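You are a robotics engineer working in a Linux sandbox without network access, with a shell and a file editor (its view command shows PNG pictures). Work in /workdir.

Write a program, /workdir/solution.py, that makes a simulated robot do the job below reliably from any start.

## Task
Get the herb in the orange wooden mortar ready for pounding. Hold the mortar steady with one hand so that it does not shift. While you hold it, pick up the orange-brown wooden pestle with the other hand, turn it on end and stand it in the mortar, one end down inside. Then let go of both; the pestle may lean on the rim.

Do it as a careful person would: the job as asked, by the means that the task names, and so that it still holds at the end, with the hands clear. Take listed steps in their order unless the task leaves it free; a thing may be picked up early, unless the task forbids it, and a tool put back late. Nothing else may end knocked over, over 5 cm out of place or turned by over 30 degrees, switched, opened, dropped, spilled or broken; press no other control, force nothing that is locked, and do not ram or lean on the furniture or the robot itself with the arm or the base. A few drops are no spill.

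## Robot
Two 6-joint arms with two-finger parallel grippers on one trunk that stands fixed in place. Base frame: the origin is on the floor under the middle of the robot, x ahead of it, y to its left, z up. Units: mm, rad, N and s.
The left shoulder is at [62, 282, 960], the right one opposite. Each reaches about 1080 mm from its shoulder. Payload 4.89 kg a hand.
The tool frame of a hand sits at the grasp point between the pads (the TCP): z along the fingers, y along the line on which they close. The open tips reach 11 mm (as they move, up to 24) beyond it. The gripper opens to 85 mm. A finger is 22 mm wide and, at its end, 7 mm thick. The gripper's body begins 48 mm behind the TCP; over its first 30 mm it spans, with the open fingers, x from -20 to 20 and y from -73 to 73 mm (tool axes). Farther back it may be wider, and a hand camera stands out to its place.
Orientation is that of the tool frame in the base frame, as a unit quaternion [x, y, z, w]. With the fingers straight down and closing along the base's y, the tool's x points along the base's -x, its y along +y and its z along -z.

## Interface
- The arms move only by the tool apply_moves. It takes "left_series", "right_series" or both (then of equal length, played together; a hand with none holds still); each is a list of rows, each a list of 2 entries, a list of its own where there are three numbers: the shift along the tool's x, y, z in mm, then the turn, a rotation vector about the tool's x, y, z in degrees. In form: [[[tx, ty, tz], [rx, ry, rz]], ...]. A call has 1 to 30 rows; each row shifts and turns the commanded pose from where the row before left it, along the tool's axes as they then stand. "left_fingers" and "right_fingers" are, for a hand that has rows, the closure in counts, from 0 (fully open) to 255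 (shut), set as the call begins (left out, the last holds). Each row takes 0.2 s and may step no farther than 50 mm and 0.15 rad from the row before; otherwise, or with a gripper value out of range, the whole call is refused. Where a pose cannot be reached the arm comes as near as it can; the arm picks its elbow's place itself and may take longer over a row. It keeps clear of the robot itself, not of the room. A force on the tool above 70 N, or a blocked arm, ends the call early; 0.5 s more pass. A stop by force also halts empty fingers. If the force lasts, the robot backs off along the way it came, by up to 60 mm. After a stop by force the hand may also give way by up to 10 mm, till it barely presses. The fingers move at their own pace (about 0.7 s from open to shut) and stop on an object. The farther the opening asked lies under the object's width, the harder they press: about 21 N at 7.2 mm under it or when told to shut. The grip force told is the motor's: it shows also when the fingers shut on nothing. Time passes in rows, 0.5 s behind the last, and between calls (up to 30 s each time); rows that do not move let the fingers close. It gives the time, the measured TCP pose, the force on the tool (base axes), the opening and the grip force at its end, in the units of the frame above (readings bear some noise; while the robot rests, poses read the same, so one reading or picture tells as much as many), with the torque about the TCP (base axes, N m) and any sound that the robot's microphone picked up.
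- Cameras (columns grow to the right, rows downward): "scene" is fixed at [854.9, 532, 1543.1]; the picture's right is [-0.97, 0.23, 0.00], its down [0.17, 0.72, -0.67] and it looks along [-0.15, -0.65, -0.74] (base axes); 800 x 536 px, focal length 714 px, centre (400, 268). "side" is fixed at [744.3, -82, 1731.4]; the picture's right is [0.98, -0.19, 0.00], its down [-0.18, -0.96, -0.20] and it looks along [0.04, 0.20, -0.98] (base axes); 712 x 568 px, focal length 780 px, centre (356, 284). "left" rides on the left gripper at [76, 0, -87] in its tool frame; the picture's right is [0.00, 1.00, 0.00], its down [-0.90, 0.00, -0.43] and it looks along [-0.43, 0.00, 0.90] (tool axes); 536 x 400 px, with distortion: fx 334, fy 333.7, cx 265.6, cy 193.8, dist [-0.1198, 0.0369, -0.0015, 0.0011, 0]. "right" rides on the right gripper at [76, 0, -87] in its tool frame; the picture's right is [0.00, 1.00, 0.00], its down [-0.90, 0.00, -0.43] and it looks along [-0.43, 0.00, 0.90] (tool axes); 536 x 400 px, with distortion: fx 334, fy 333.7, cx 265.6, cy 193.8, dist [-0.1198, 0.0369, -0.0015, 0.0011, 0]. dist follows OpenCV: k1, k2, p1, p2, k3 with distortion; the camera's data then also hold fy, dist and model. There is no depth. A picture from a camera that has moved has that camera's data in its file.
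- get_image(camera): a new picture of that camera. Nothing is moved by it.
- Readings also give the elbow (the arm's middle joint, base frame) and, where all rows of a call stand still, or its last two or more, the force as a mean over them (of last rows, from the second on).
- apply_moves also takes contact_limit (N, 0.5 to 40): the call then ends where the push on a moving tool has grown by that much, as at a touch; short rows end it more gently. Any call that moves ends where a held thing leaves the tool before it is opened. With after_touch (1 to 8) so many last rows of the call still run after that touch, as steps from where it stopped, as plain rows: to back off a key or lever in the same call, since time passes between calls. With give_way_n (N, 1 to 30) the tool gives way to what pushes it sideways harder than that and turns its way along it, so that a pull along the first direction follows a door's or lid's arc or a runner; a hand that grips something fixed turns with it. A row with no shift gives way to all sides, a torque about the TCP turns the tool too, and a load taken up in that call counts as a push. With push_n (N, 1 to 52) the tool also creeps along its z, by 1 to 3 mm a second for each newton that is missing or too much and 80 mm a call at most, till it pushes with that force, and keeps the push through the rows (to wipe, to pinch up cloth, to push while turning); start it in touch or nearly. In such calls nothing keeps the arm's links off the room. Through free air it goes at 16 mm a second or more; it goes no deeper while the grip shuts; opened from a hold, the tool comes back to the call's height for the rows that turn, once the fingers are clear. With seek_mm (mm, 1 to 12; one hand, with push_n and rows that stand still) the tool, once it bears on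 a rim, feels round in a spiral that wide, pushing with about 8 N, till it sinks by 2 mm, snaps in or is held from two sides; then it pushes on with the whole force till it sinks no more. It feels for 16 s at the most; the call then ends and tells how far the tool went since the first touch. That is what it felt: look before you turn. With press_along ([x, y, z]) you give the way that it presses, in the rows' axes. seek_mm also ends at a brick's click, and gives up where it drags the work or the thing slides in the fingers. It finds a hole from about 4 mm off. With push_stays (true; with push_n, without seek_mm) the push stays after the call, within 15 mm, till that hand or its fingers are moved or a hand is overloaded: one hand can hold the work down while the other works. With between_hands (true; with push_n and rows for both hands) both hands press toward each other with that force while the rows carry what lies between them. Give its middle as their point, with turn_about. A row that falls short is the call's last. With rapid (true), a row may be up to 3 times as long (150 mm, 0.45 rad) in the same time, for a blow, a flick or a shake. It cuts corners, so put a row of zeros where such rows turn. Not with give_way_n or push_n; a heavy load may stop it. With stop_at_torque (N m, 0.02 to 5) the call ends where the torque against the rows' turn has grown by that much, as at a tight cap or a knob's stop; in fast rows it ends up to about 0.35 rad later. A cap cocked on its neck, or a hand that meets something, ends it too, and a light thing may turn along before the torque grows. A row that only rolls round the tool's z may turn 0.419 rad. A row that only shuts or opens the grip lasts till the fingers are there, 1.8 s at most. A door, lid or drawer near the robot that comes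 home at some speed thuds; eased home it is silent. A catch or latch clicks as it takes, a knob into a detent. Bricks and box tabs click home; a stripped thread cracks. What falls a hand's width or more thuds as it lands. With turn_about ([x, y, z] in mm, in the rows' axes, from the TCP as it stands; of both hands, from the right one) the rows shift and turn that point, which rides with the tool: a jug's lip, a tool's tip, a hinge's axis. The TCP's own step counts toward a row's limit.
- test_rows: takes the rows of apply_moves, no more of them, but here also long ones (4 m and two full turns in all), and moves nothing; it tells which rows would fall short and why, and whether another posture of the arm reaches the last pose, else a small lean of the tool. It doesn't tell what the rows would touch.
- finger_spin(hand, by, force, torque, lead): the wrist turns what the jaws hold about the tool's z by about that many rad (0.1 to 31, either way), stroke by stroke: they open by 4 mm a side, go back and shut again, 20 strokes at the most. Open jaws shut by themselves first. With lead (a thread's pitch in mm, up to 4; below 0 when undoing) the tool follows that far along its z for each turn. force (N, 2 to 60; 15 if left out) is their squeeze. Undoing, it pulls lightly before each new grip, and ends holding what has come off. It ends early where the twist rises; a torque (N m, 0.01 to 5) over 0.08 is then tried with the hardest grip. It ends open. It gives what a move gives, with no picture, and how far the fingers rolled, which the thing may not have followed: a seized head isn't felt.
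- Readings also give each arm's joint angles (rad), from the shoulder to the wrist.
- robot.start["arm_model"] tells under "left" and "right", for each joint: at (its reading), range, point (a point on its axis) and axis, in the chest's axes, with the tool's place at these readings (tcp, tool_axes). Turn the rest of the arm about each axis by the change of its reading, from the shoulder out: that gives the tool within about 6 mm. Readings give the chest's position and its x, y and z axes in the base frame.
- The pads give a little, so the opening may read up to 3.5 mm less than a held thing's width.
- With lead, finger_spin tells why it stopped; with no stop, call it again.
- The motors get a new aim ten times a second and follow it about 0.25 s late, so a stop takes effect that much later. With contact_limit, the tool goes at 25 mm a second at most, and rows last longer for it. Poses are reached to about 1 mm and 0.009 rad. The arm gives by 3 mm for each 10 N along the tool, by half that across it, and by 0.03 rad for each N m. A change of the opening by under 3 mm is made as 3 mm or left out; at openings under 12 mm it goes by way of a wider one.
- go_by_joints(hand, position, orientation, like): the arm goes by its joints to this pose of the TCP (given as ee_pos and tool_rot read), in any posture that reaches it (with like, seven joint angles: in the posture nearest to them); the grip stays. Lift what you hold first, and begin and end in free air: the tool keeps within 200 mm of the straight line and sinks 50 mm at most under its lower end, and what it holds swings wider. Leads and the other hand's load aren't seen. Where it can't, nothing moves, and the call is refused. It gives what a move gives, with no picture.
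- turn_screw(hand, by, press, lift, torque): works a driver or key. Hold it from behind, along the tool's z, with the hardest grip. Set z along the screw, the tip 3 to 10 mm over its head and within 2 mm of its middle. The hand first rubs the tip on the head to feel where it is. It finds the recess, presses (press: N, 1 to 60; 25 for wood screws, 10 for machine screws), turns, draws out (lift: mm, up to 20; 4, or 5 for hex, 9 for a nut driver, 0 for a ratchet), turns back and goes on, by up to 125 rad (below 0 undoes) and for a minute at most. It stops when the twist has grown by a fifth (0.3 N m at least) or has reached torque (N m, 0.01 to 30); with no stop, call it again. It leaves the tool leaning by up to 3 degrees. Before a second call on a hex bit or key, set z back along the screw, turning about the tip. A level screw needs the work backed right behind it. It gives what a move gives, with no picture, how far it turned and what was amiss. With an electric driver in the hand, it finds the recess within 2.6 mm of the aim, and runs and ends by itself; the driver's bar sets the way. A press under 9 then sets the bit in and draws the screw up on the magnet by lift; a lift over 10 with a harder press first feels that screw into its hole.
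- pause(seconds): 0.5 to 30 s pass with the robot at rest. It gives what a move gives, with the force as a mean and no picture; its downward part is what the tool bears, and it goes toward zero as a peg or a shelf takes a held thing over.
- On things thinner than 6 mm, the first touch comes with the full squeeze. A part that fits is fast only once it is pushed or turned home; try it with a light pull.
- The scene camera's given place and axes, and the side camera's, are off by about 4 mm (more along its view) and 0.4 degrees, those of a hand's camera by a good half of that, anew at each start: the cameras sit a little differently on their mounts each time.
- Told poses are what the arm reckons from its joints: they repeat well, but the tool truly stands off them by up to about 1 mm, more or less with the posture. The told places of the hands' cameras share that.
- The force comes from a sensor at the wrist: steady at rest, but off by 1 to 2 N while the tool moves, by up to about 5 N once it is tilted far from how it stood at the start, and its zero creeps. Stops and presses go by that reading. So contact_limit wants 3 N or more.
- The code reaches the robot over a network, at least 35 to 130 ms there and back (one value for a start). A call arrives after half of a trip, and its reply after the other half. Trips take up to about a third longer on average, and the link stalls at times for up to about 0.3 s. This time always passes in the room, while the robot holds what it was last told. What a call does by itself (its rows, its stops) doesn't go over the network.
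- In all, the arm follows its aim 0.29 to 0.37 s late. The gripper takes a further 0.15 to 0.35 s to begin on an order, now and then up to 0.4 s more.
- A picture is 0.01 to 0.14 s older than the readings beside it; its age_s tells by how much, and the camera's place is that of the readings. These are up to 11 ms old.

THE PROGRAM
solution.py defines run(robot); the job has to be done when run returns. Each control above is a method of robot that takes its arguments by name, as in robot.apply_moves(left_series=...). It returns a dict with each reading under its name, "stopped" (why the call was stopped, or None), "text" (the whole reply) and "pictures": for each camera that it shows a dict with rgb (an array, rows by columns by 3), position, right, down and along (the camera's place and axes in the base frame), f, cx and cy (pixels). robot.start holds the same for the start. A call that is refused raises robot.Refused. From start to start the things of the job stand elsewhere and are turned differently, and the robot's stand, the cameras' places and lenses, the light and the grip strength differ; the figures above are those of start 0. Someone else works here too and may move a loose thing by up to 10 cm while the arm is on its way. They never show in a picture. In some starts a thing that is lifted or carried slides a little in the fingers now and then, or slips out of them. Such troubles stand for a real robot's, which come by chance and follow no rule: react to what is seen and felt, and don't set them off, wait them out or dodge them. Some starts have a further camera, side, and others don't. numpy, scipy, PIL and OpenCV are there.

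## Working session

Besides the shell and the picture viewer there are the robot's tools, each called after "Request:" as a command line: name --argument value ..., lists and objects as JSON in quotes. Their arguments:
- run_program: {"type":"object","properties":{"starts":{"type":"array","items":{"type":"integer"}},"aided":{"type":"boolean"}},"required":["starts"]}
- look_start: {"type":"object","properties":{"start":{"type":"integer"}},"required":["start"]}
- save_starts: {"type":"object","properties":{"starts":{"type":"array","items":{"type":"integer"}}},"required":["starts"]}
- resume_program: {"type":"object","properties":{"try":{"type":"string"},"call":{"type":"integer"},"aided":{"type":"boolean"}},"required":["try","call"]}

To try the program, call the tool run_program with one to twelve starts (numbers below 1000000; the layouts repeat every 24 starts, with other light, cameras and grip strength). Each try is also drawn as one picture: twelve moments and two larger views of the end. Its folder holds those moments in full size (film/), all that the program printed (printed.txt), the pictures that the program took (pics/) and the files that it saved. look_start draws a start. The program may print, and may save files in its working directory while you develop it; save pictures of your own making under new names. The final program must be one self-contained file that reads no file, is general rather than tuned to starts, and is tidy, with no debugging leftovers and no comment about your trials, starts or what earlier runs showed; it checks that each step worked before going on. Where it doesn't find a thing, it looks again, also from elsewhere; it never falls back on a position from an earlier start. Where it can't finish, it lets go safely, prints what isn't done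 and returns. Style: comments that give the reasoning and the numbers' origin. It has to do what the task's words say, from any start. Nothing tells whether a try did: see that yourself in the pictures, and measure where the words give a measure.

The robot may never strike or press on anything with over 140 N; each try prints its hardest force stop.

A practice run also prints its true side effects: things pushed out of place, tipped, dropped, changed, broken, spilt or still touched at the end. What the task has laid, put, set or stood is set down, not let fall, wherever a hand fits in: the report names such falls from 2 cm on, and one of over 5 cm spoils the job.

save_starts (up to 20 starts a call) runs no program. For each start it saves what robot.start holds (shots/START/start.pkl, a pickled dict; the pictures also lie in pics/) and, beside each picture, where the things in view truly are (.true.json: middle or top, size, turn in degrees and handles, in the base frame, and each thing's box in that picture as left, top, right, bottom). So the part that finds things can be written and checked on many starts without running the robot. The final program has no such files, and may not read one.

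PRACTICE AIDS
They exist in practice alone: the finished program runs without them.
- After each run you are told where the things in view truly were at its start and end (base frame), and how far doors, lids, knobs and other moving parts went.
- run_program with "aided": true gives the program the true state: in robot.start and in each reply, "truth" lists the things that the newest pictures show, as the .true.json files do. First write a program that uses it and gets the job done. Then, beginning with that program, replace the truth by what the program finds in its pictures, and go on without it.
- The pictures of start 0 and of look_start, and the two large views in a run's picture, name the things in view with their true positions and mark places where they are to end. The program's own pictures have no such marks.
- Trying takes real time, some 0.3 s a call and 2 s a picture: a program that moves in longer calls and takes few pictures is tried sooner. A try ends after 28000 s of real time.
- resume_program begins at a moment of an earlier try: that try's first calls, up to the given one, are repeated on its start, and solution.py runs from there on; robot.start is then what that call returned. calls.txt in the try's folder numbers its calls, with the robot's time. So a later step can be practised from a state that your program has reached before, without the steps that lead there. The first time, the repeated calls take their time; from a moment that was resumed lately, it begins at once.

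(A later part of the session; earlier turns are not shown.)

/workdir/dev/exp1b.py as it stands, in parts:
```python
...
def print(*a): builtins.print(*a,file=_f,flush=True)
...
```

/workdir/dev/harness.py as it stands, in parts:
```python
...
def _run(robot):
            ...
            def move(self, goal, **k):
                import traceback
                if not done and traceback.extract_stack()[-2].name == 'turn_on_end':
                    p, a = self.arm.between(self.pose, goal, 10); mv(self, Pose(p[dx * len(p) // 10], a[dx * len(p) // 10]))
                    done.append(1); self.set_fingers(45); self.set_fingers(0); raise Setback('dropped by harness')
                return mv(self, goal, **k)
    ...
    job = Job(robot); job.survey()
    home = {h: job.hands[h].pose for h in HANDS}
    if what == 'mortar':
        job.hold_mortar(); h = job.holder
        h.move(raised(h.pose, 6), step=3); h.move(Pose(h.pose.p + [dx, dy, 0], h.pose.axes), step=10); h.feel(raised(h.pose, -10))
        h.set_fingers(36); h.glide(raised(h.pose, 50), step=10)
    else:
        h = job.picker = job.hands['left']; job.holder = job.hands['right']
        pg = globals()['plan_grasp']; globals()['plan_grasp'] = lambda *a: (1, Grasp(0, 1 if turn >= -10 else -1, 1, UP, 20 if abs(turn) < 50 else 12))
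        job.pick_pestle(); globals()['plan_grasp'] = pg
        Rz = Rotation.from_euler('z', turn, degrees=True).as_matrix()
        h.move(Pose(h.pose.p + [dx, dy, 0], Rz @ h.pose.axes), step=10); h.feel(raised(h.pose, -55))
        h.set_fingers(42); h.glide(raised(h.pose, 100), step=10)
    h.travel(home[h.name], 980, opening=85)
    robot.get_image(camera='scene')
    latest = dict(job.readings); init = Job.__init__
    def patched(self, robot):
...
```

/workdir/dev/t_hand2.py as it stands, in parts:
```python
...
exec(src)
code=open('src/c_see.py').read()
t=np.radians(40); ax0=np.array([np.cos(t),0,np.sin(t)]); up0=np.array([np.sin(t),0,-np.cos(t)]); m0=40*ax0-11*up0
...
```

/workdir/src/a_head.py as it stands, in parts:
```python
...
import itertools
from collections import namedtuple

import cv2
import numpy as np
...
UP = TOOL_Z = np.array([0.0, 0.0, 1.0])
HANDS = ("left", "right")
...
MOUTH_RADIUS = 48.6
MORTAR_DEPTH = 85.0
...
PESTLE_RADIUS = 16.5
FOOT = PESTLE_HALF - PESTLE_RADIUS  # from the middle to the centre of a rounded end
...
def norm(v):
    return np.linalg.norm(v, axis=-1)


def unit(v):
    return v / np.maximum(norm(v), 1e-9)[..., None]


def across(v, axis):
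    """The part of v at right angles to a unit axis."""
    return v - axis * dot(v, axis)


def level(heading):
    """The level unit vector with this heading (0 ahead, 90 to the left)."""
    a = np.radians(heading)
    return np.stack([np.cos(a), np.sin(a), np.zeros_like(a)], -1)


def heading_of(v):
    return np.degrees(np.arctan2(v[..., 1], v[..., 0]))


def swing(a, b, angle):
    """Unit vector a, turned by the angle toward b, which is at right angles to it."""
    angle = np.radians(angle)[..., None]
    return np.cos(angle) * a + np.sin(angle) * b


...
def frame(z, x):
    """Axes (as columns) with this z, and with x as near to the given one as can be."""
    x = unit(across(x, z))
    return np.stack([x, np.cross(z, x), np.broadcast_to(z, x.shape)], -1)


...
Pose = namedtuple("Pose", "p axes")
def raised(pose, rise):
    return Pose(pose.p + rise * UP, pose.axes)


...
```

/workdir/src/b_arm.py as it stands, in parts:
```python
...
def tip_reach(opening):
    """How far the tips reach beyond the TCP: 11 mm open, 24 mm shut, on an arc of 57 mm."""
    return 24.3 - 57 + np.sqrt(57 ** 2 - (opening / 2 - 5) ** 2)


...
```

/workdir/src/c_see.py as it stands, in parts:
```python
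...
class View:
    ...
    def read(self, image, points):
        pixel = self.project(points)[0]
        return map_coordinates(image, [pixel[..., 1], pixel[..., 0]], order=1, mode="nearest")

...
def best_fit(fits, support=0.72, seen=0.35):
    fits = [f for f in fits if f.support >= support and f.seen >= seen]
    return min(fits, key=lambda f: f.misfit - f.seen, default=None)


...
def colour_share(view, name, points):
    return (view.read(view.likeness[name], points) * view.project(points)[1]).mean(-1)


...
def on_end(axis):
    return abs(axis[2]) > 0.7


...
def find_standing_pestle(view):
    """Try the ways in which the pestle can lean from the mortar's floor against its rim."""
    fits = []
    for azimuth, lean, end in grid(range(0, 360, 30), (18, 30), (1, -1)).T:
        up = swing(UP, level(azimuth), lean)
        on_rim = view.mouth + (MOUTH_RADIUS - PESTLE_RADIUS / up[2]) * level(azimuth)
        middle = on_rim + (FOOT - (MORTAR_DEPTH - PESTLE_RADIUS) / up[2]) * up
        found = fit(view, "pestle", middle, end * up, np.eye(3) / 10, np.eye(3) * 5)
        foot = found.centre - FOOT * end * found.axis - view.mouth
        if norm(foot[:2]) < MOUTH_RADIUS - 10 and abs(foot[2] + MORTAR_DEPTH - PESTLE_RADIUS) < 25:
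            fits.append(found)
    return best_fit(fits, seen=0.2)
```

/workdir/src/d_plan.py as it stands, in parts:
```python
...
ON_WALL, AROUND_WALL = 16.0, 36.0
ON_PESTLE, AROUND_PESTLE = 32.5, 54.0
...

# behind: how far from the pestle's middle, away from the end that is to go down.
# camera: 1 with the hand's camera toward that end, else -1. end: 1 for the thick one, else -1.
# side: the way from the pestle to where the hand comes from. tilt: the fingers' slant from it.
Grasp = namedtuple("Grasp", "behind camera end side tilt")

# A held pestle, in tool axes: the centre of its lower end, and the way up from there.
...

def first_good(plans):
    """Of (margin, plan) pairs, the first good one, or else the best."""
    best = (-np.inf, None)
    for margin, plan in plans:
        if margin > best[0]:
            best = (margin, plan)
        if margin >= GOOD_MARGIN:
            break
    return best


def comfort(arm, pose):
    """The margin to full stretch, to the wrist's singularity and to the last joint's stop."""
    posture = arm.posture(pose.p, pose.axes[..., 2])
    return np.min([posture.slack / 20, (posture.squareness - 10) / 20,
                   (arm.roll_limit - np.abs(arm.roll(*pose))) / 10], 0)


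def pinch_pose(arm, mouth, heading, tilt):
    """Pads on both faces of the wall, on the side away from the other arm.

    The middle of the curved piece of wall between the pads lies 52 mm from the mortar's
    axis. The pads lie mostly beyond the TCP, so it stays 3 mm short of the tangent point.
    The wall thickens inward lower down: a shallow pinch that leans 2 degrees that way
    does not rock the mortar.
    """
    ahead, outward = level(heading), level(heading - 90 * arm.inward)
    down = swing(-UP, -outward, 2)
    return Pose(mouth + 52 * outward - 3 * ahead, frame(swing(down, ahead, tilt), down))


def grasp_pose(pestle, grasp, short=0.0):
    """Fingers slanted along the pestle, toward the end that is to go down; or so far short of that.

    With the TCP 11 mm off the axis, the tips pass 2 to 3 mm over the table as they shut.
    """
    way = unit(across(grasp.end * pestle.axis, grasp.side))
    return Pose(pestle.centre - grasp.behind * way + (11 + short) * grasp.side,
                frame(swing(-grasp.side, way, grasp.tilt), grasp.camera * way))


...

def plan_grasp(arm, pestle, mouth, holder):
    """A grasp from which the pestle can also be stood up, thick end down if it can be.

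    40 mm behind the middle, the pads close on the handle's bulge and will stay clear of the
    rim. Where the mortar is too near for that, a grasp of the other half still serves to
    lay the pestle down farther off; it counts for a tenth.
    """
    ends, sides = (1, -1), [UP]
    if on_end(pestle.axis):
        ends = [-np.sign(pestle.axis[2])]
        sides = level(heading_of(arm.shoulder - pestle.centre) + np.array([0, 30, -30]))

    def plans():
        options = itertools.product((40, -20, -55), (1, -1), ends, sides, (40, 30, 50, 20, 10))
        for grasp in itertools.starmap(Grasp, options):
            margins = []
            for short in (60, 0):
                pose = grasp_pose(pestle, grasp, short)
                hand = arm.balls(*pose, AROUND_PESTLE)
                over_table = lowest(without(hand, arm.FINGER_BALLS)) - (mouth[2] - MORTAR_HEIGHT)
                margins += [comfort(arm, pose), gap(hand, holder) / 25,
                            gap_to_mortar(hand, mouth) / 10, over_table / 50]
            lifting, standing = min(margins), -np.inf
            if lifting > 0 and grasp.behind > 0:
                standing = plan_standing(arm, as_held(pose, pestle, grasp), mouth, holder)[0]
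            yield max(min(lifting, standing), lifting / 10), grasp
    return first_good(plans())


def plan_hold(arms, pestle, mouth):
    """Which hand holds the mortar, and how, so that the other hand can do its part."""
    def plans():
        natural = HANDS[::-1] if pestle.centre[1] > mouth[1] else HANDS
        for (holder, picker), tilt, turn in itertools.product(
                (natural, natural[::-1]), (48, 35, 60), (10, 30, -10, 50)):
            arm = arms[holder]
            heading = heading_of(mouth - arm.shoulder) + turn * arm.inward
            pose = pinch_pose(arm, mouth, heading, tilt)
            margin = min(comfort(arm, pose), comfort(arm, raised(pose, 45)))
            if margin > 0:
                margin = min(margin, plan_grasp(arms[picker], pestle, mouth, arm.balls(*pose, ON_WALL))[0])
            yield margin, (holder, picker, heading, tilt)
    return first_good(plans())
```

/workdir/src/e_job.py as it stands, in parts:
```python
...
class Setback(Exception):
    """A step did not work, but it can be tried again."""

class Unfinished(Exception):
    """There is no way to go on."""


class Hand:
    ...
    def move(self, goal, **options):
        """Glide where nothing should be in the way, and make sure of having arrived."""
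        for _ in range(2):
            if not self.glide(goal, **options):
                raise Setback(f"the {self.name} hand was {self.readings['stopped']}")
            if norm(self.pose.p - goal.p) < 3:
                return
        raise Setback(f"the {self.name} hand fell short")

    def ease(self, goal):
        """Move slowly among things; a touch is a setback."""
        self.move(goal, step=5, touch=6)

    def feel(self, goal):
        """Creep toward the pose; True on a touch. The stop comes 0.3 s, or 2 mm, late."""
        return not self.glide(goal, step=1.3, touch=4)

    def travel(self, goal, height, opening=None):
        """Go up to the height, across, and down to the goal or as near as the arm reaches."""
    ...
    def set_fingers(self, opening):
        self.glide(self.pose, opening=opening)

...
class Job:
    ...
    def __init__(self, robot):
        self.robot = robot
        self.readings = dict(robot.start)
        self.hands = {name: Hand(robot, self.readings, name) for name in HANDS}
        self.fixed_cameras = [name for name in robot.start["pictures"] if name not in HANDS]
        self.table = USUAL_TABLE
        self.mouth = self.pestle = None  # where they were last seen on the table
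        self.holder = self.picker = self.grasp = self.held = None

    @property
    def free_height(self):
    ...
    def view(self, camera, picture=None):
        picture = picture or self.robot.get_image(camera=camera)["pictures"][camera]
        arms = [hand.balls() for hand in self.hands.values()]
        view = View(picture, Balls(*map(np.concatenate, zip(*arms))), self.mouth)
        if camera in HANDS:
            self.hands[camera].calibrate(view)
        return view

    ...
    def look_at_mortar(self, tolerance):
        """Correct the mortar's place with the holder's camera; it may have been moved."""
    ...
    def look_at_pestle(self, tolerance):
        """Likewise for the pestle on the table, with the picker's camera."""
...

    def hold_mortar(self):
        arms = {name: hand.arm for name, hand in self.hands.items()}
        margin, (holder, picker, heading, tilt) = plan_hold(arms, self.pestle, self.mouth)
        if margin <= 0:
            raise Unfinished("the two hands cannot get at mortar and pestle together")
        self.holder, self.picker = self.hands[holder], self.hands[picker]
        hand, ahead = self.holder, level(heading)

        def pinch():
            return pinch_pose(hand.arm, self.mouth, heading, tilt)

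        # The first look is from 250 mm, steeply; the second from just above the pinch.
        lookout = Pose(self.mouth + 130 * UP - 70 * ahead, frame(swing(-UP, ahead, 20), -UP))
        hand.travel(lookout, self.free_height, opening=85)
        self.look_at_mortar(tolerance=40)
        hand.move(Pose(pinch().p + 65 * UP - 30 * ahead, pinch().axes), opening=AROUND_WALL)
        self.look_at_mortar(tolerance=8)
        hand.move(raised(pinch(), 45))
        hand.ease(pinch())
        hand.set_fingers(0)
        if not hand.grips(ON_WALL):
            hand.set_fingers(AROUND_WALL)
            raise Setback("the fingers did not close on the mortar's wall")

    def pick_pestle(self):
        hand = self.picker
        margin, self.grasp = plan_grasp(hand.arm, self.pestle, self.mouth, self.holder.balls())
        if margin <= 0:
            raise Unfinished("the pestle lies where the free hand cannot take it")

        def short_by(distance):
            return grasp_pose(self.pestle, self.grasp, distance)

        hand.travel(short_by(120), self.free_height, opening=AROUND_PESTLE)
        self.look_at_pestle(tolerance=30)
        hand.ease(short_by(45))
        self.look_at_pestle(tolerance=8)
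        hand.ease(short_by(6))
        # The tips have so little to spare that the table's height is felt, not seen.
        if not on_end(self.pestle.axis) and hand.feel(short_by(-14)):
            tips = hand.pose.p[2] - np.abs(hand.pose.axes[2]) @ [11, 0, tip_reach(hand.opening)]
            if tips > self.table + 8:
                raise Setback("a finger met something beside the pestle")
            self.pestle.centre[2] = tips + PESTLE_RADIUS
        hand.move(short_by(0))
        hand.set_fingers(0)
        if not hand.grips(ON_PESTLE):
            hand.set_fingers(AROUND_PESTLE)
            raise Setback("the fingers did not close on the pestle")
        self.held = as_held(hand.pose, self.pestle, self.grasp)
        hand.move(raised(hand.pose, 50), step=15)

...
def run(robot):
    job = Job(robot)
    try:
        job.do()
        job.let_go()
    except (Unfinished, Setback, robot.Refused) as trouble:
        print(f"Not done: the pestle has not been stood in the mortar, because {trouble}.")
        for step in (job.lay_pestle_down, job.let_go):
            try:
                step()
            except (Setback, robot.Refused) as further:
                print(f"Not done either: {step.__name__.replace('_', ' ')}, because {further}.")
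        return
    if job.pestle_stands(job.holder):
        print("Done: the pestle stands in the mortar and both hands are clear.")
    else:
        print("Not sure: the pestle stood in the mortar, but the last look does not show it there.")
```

```bash
cd /workdir
cat > dev/ed.py <<'EOF'
def sub(path, old, new, n=1):
    s = open(path).read()
    assert s.count(old) == n, (path, old, s.count(old))
    open(path, 'w').write(s.replace(old, new))
EOF
python - <<'EOF'
exec(open('dev/ed.py').read())
sub('src/c_see.py', '''        foot = found.centre - FOOT * end * found.axis - view.mouth
        if norm(foot[:2]) < MOUTH_RADIUS - 10 and abs(foot[2] + MORTAR_DEPTH - PESTLE_RADIUS) < 25:
            fits.append(found)
    return best_fit(fits, seen=0.2)''', '''        if stands_in_mortar(view, found.centre, end * found.axis):
            fits.append(found)
    return best_fit(fits, seen=0.2)


def stands_in_mortar(view, middle, up):
    """Its foot is on the floor, and it hides the rim (as one lying behind the mortar does not)."""
    foot = middle - FOOT * up
    floor = view.mouth + (PESTLE_RADIUS - MORTAR_DEPTH) * UP
    if norm(across(foot - floor, UP)) > MOUTH_RADIUS - 10 or abs(foot[2] - floor[2]) > 25:
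        return False
    along = (view.mouth[2] - foot[2]) / up[2] + np.array([5, 10, 15])
    return colour_share(view, "pestle", foot + along[:, None] * up) > 0.7''')

sub('src/d_plan.py', '''# behind: how far from the pestle's middle, away from the end that is to go down.
# camera: 1 with the hand's camera toward that end, else -1. end: 1 for the thick one, else -1.
# side: the way from the pestle to where the hand comes from. tilt: the fingers' slant from it.
Grasp = namedtuple("Grasp", "behind camera end side tilt")
''', '''# turn: the holder's heading, from straight out of its shoulder. tilt: its slant from the vertical.
Hold = namedtuple("Hold", "holder picker tilt turn")

# behind: how far from the pestle's middle, away from the end that is to go down.
# camera: 1 with the hand's camera toward that end, else -1. end: 1 for the thick one, else -1.
# turn: for a pestle on end, the heading from straight at it. tilt: the slant along the pestle.
Grasp = namedtuple("Grasp", "behind camera end turn tilt")
''')
sub('src/d_plan.py', '''def pinch_pose(arm, mouth, heading, tilt):
''', '''def pinch_pose(arm, mouth, hold):
''')
sub('src/d_plan.py', '''    ahead, outward = level(heading), level(heading - 90 * arm.inward)
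    down = swing(-UP, -outward, 2)
    return Pose(mouth + 52 * outward - 3 * ahead, frame(swing(down, ahead, tilt), down))
''', '''    heading = heading_of(mouth - arm.shoulder) + hold.turn * arm.inward
    ahead, outward = level(heading), level(heading - 90 * arm.inward)
    down = swing(-UP, -outward, 2)
    return Pose(mouth + 52 * outward - 3 * ahead, frame(swing(down, ahead, hold.tilt), down))
''')
sub('src/d_plan.py', '''    way = unit(across(grasp.end * pestle.axis, grasp.side))
    return Pose(pestle.centre - grasp.behind * way + (11 + short) * grasp.side,
                frame(swing(-grasp.side, way, grasp.tilt), grasp.camera * way))
''', '''    toward = level(heading_of(pestle.centre) + grasp.turn) if on_end(pestle.axis) else -UP
    way = unit(across(grasp.end * pestle.axis, toward))
    return Pose(pestle.centre - grasp.behind * way - (11 + short) * toward,
                frame(swing(toward, way, grasp.tilt), grasp.camera * way))
''')
sub('src/d_plan.py', "def plan_grasp(arm, pestle, mouth, holder):", "def plan_grasp(arm, pestle, mouth, holder, barred):")
sub('src/d_plan.py', '''    ends, sides = (1, -1), [UP]
    if on_end(pestle.axis):
        ends = [-np.sign(pestle.axis[2])]
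        sides = level(heading_of(arm.shoulder - pestle.centre) + np.array([0, 30, -30]))

    def plans():
        options = itertools.product((40, -20, -55), (1, -1), ends, sides, (40, 30, 50, 20, 10))
        for grasp in itertools.starmap(Grasp, options):
''', '''    ends, turns = (1, -1), (0,)
    if on_end(pestle.axis):
        ends, turns = (-np.sign(pestle.axis[2]),), (0, -30, 30)

    def plans():
        for grasp in options(Grasp, barred, (40, -20, -55), (1, -1), ends, turns, (40, 30, 50, 20, 10)):
''')
sub('src/d_plan.py', '''def first_good(plans):
''', '''def options(kind, barred, *values):
    """All plans of a kind with these values, but for those on which a hand has met something."""
    plans = itertools.starmap(kind, itertools.product(*values))
    return (plan for plan in plans if plan not in barred)


def first_good(plans):
''')
s=open('src/d_plan.py').read()
i=s.index('def plan_hold(')
s=s[:i]+'''def plan_hold(arms, pestle, mouth, barred):
    """Which hand holds the mortar, and how, so that the other hand can do its part."""
    def plans():
        natural = HANDS[::-1] if pestle.centre[1] > mouth[1] else HANDS
        for holder, picker in (natural, natural[::-1]):
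            for hold in options(Hold, barred, [holder], [picker], (48, 35, 60), (10, 30, -10, 50)):
                arm = arms[holder]
                pose = pinch_pose(arm, mouth, hold)
                margin = min(comfort(arm, pose), comfort(arm, raised(pose, 45)))
                if margin > 0:
                    balls = arm.balls(*pose, ON_WALL)
                    margin = min(margin, plan_grasp(arms[picker], pestle, mouth, balls, barred)[0])
                yield margin, hold
    return first_good(plans())
'''
open('src/d_plan.py','w').write(s)

sub('src/e_job.py', '''class Unfinished(Exception):''', '''class Blocked(Setback):
    """A hand has met something on its way, or cannot get there."""


class Unfinished(Exception):''')
sub('src/e_job.py', '''                raise Setback(f"the {self.name} hand was {self.readings['stopped']}")''', '''                raise Blocked(f"the {self.name} hand was {self.readings['stopped']}")''')
sub('src/e_job.py', '''raise Setback(f"the {self.name} hand fell short")''', '''raise Blocked(f"the {self.name} hand fell short")''')
sub('src/e_job.py', '''        self.holder = self.picker = self.grasp = self.held = None
''', '''        self.holder = self.picker = self.grasp = self.held = None
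        self.barred = []  # holds and grasps on the way to which a hand was blocked
''')
sub('src/e_job.py', '''    def hold_mortar(self):
        arms = {name: hand.arm for name, hand in self.hands.items()}
        margin, (holder, picker, heading, tilt) = plan_hold(arms, self.pestle, self.mouth)
        if margin <= 0:
            raise Unfinished("the two hands cannot get at mortar and pestle together")
        self.holder, self.picker = self.hands[holder], self.hands[picker]
        hand, ahead = self.holder, level(heading)

        def pinch():
            return pinch_pose(hand.arm, self.mouth, heading, tilt)

        # The first look is from 250 mm, steeply; the second from just above the pinch.
        lookout = Pose(self.mouth + 130 * UP - 70 * ahead, frame(swing(-UP, ahead, 20), -UP))
        hand.travel(lookout, self.free_height, opening=85)
        self.look_at_mortar(tolerance=40)
        hand.move(Pose(pinch().p + 65 * UP - 30 * ahead, pinch().axes), opening=AROUND_WALL)
        self.look_at_mortar(tolerance=8)
        hand.move(raised(pinch(), 45))
        hand.ease(pinch())
        hand.set_fingers(0)
''', '''    @contextmanager
    def trying(self, plan):
        """The plans know nothing of the other things on the table; a blocked one is given up."""
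        try:
            yield
        except Blocked:
            self.barred.append(plan)
            raise

    def hold_mortar(self):
        arms = {name: hand.arm for name, hand in self.hands.items()}
        margin, hold = plan_hold(arms, self.pestle, self.mouth, self.barred)
        if margin <= 0:
            raise Unfinished("the two hands cannot get at mortar and pestle together")
        hand, self.picker = self.hands[hold.holder], self.hands[hold.picker]
        self.holder = hand

        def pinch():
            return pinch_pose(hand.arm, self.mouth, hold)

        # The first look is from 250 mm, steeply; the second from just above the pinch.
        ahead = unit(across(pinch().axes[:, 2], UP))
        lookout = Pose(self.mouth + 130 * UP - 70 * ahead, frame(swing(-UP, ahead, 20), -UP))
        with self.trying(hold):
            hand.travel(lookout, self.free_height, opening=85)
            self.look_at_mortar(tolerance=40)
            hand.move(Pose(pinch().p + 65 * UP - 30 * ahead, pinch().axes), opening=AROUND_WALL)
            self.look_at_mortar(tolerance=8)
            hand.move(raised(pinch(), 45))
            hand.ease(pinch())
        hand.set_fingers(0)
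''')
sub('src/e_job.py', "plan_grasp(hand.arm, self.pestle, self.mouth, self.holder.balls())", "plan_grasp(hand.arm, self.pestle, self.mouth,\n                                        self.holder.balls(), self.barred)")
sub('src/e_job.py', '''        hand.travel(short_by(120), self.free_height, opening=AROUND_PESTLE)
        self.look_at_pestle(tolerance=30)
        hand.ease(short_by(45))
        self.look_at_pestle(tolerance=8)
        hand.ease(short_by(6))
        # The tips have so little to spare that the table's height is felt, not seen.
        if not on_end(self.pestle.axis) and hand.feel(short_by(-14)):
            tips = hand.pose.p[2] - np.abs(hand.pose.axes[2]) @ [11, 0, tip_reach(hand.opening)]
            if tips > self.table + 8:
                raise Setback("a finger met something beside the pestle")
            self.pestle.centre[2] = tips + PESTLE_RADIUS
        hand.move(short_by(0))
''', '''        with self.trying(self.grasp):
            hand.travel(short_by(120), self.free_height, opening=AROUND_PESTLE)
            self.look_at_pestle(tolerance=30)
            hand.ease(short_by(45))
            self.look_at_pestle(tolerance=8)
            hand.ease(short_by(6))
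            # The tips have so little to spare that the table's height is felt, not seen.
            if not on_end(self.pestle.axis) and hand.feel(short_by(-14)):
                tips = hand.pose.p[2] - np.abs(hand.pose.axes[2]) @ [11, 0, tip_reach(hand.opening)]
                if tips > self.table + 8:
                    raise Blocked("a finger met something beside the pestle")
                self.pestle.centre[2] = tips + PESTLE_RADIUS
            hand.move(short_by(0))
''')
sub('src/a_head.py', "from collections import namedtuple\n", "from collections import namedtuple\nfrom contextlib import contextmanager\n")
sub('src/e_job.py', '''        for step in (job.lay_pestle_down, job.let_go):
            try:
                step()
            except (Setback, robot.Refused) as further:
                print(f"Not done either: {step.__name__.replace('_', ' ')}, because {further}.")
''', '''        for step, what in ((job.lay_pestle_down, "the pestle is not laid down"),
                           (job.let_go, "the hands are not clear")):
            try:
                step()
            except (Setback, robot.Refused) as further:
                print(f"Not done either: {what}, because {further}.")
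''')
sub('dev/harness.py', "1, UP, 20 if", "1, 0, 20 if")
EOF
timeout 500 python dev/t_stand.py 'runs/01[56]_*' | cut -c1-70; sed -n '/dropped by harness/,$p' runs/016_start69/out.txt | head -34 | cut -c1-170
```

```text
015_start61 27 left 873.0 None
015_start61 28 scene 873.0 ([0.95, 0.3, 0.31], '1.0* 1.0  1.0  1.0  1.
015_start61 34 right 873.0 ([1.0, 0.45, 0.23], '1.0  1.0  1.0  1.0  1.
015_start63 85 left 872.0 ([1.0, 0.49, 0.15], '0.2  0.2  0.8  1.0  1.0
015_start63 93 right 872.0 ([1.0, 0.51, 0.28], '1.0  1.0  1.0  1.0  1.
016_start60 61 left 871.0 ([0.99, 0.51, 0.3], '0.0  0.0  0.3  1.0  1.0
016_start60 69 right 871.0 ([0.98, 0.47, 0.39], '1.0  1.0  1.0  1.0  1
016_start68 54 left 858.0 ([0.95, 0.41, 0.42], '0.1  0.1  0.1  1.0  1.
016_start68 62 right 858.0 ([0.93, 0.4, 0.43], '1.0  1.0  1.0  1.0  1.
016_start70 54 left 872.0 ([0.98, 0.46, 0.25], '0.0  0.6  1.0  1.0  1.
016_start70 62 right 872.0 ([1.0, 0.5, 0.22], '1.0  1.0  1.0  1.0  1.0
016_start72 92 left 871.0 ([1.0, 0.48, 0.26], '0.1  0.1  0.7  1.0  1.0
016_start72 100 right 871.0 ([0.99, 0.5, 0.34], '1.0  1.0  1.0  1.0  1
>> Setback: dropped by harness.
42 get_image {'camera': 'left'} [('wooden mortar', [947.0, -124.0, 805.0], -92.0, 0), ('wooden pestle', [961.0, 155.0, 767.0], -81.0, 157)]
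     find_standing_pestle None
43 get_image {'camera': 'scene'} [('wooden mortar', [947.0, -124.0, 805.0], -92.0, 0), ('wooden pestle', [961.0, 155.0, 767.0], -81.0, 157)]
     find_standing_pestle None
44 get_image {'camera': 'side'} [('wooden mortar', [947.0, -124.0, 805.0], -92.0, 0), ('wooden pestle', [961.0, 155.0, 767.0], -81.0, 157)]
     find_standing_pestle None
45 get_image {'camera': 'left'} [('wooden mortar', [947.0, -124.0, 805.0], -92.0, 0), ('wooden pestle', [961.0, 155.0, 767.0], -81.0, 157)]
     find_loose_pestle None
46 get_image {'camera': 'scene'} [('wooden mortar', [947.0, -124.0, 805.0], -92.0, 0), ('wooden pestle', [961.0, 155.0, 767.0], -81.0, 157)]
     find_loose_pestle [[959.28, 152.72, 764.19], [0.15, -0.99, -0.01], 1.0, 0.56, 0.17]
47 travel/move left 1 t 79.6 [972.9, 73.0, 1029.5] F [-0.4, 0.0, 0.2] [1.7, 4.0, 3.0] o 0.0 16.0  []
48 travel/move left 23 t 85.0 [954.3, 192.0, 977.3] F [-0.5, 0.1, 0.3] [1.9, 3.7, 2.7] o 54.4 16.0  []
49 ease/move left 17 t 89.2 [952.7, 191.8, 895.4] F [-0.4, 1.0, 0.8] [1.7, 3.9, 3.1] o 54.4 16.0  []
50 get_image {'camera': 'left'} [('wooden mortar', [947.0, -124.0, 805.0], -91.0, 0), ('wooden pestle', [961.0, 155.0, 767.0], -81.0, 157)]
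     find_loose_pestle [[960.5, 152.27, 763.95], [0.16, -0.99, -0.0], 1.0, 1.0, 0.2]
51 ease/move left 16 t 93.2 [953.9, 191.8, 835.6] F [-0.7, 0.9, 0.7] [2.0, 3.7, 3.1] o 54.4 16.0 stopped in row 15 (left hand): the force on the tool changed by as much a
>> Setback: the left hand was stopped in row 15 (left hand): the force on the tool changed by as much as was asked; the commanded pose now lies on the row's line, as far 
52 withdraw/back_off left 5 t 95.0 [946.3, 236.4, 889.2] F [-0.7, 0.5, 0.2] [1.8, 3.5, 3.2] o 54.4 16.0  []
53 do/withdraw left 3 t 96.3 [946.3, 235.7, 977.8] F [-0.5, 1.0, -0.1] [1.8, 3.7, 3.2] o 54.4 16.0  []
54 travel/move left 1 t 97.4 [946.4, 235.9, 977.5] F [-0.6, 0.9, -0.3] [1.8, 3.7, 2.9] o 54.4 16.0  []
55 travel/move left 2 t 98.6 [954.4, 191.8, 977.5] F [-0.6, 1.0, 0.0] [2.0, 4.6, 3.1] o 54.4 16.0  []
56 ease/move left 17 t 102.8 [954.3, 191.9, 895.5] F [-0.1, 0.8, 0.0] [1.4, 3.7, 3.3] o 54.4 16.0  []
57 get_image {'camera': 'left'} [('wooden mortar', [947.0, -124.0, 805.0], -91.0, 0), ('wooden pestle', [961.0, 155.0, 767.0], -81.0, 157)]
     find_loose_pestle [[960.81, 152.68, 763.64], [0.16, -0.99, 0.0], 1.0, 1.0, 0.22]
58 ease/move left 16 t 106.7 [954.5, 192.2, 835.5] F [-1.9, 0.7, 1.2] [1.3, 3.8, 3.0] o 54.4 16.0 stopped in row 15 (left hand): the force on the tool changed by as much 
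>> Setback: the left hand was stopped in row 15 (left hand): the force on the tool changed by as much as was asked; the commanded pose now lies on the row's line, as far 
59 withdraw/back_off left 5 t 108.5 [946.8, 236.4, 889.0] F [-0.3, 0.1, 0.3] [1.2, 3.0, 3.0] o 54.4 16.0  []
60 do/withdraw left 3 t 110.0 [947.2, 236.9, 977.7] F [-0.3, 0.7, 0.0] [1.4, 3.6, 2.9] o 54.4 16.0  []
61 travel/move left 1 t 111.1 [947.3, 236.9, 977.8] F [0.0, 0.8, 0.1] [1.6, 3.4, 3.1] o 54.4 16.0  []
62 travel/move left 2 t 112.2 [953.7, 192.4, 977.9] F [-0.1, 1.0, 0.9] [1.7, 3.4, 3.1] o 54.4 16.0  []
63 ease/move left 17 t 116.4 [953.4, 191.2, 894.3] F [-0.1, 0.6, 0.9] [1.3, 3.4, 3.2] o 54.4 16.0  []
64 get_image {'camera': 'left'} [('wooden mortar', [947.0, -124.0, 805.0], -91.0, 0), ('wooden pestle', [961.0, 155.0, 767.0], -81.0, 157)]
     find_loose_pestle [[960.87, 152.81, 763.69], [0.16, -0.99, 0.0], 1.0, 1.0, 0.21]
```

```bash
cd /workdir
python - <<'EOF'
exec(open('dev/ed.py').read())
sub('src/d_plan.py', '''    """All plans of a kind with these values, but for those on which a hand has met something."""
    plans = itertools.starmap(kind, itertools.product(*values))
    return (plan for plan in plans if plan not in barred)
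''', '''    """All plans of a kind with these values, but for those that are barred at any tilt."""
    plans = itertools.starmap(kind, itertools.product(*values))
    return (plan for plan in plans if not any(plan._replace(tilt=b.tilt) == b for b in barred))
''')
sub('src/e_job.py', '''            self.barred.append(plan)
            raise
''', '''            self.barred.append(plan)
            raise
        self.barred.clear()
''')
EOF
dev/build.sh dev
```

```text
1129 solution.py
```

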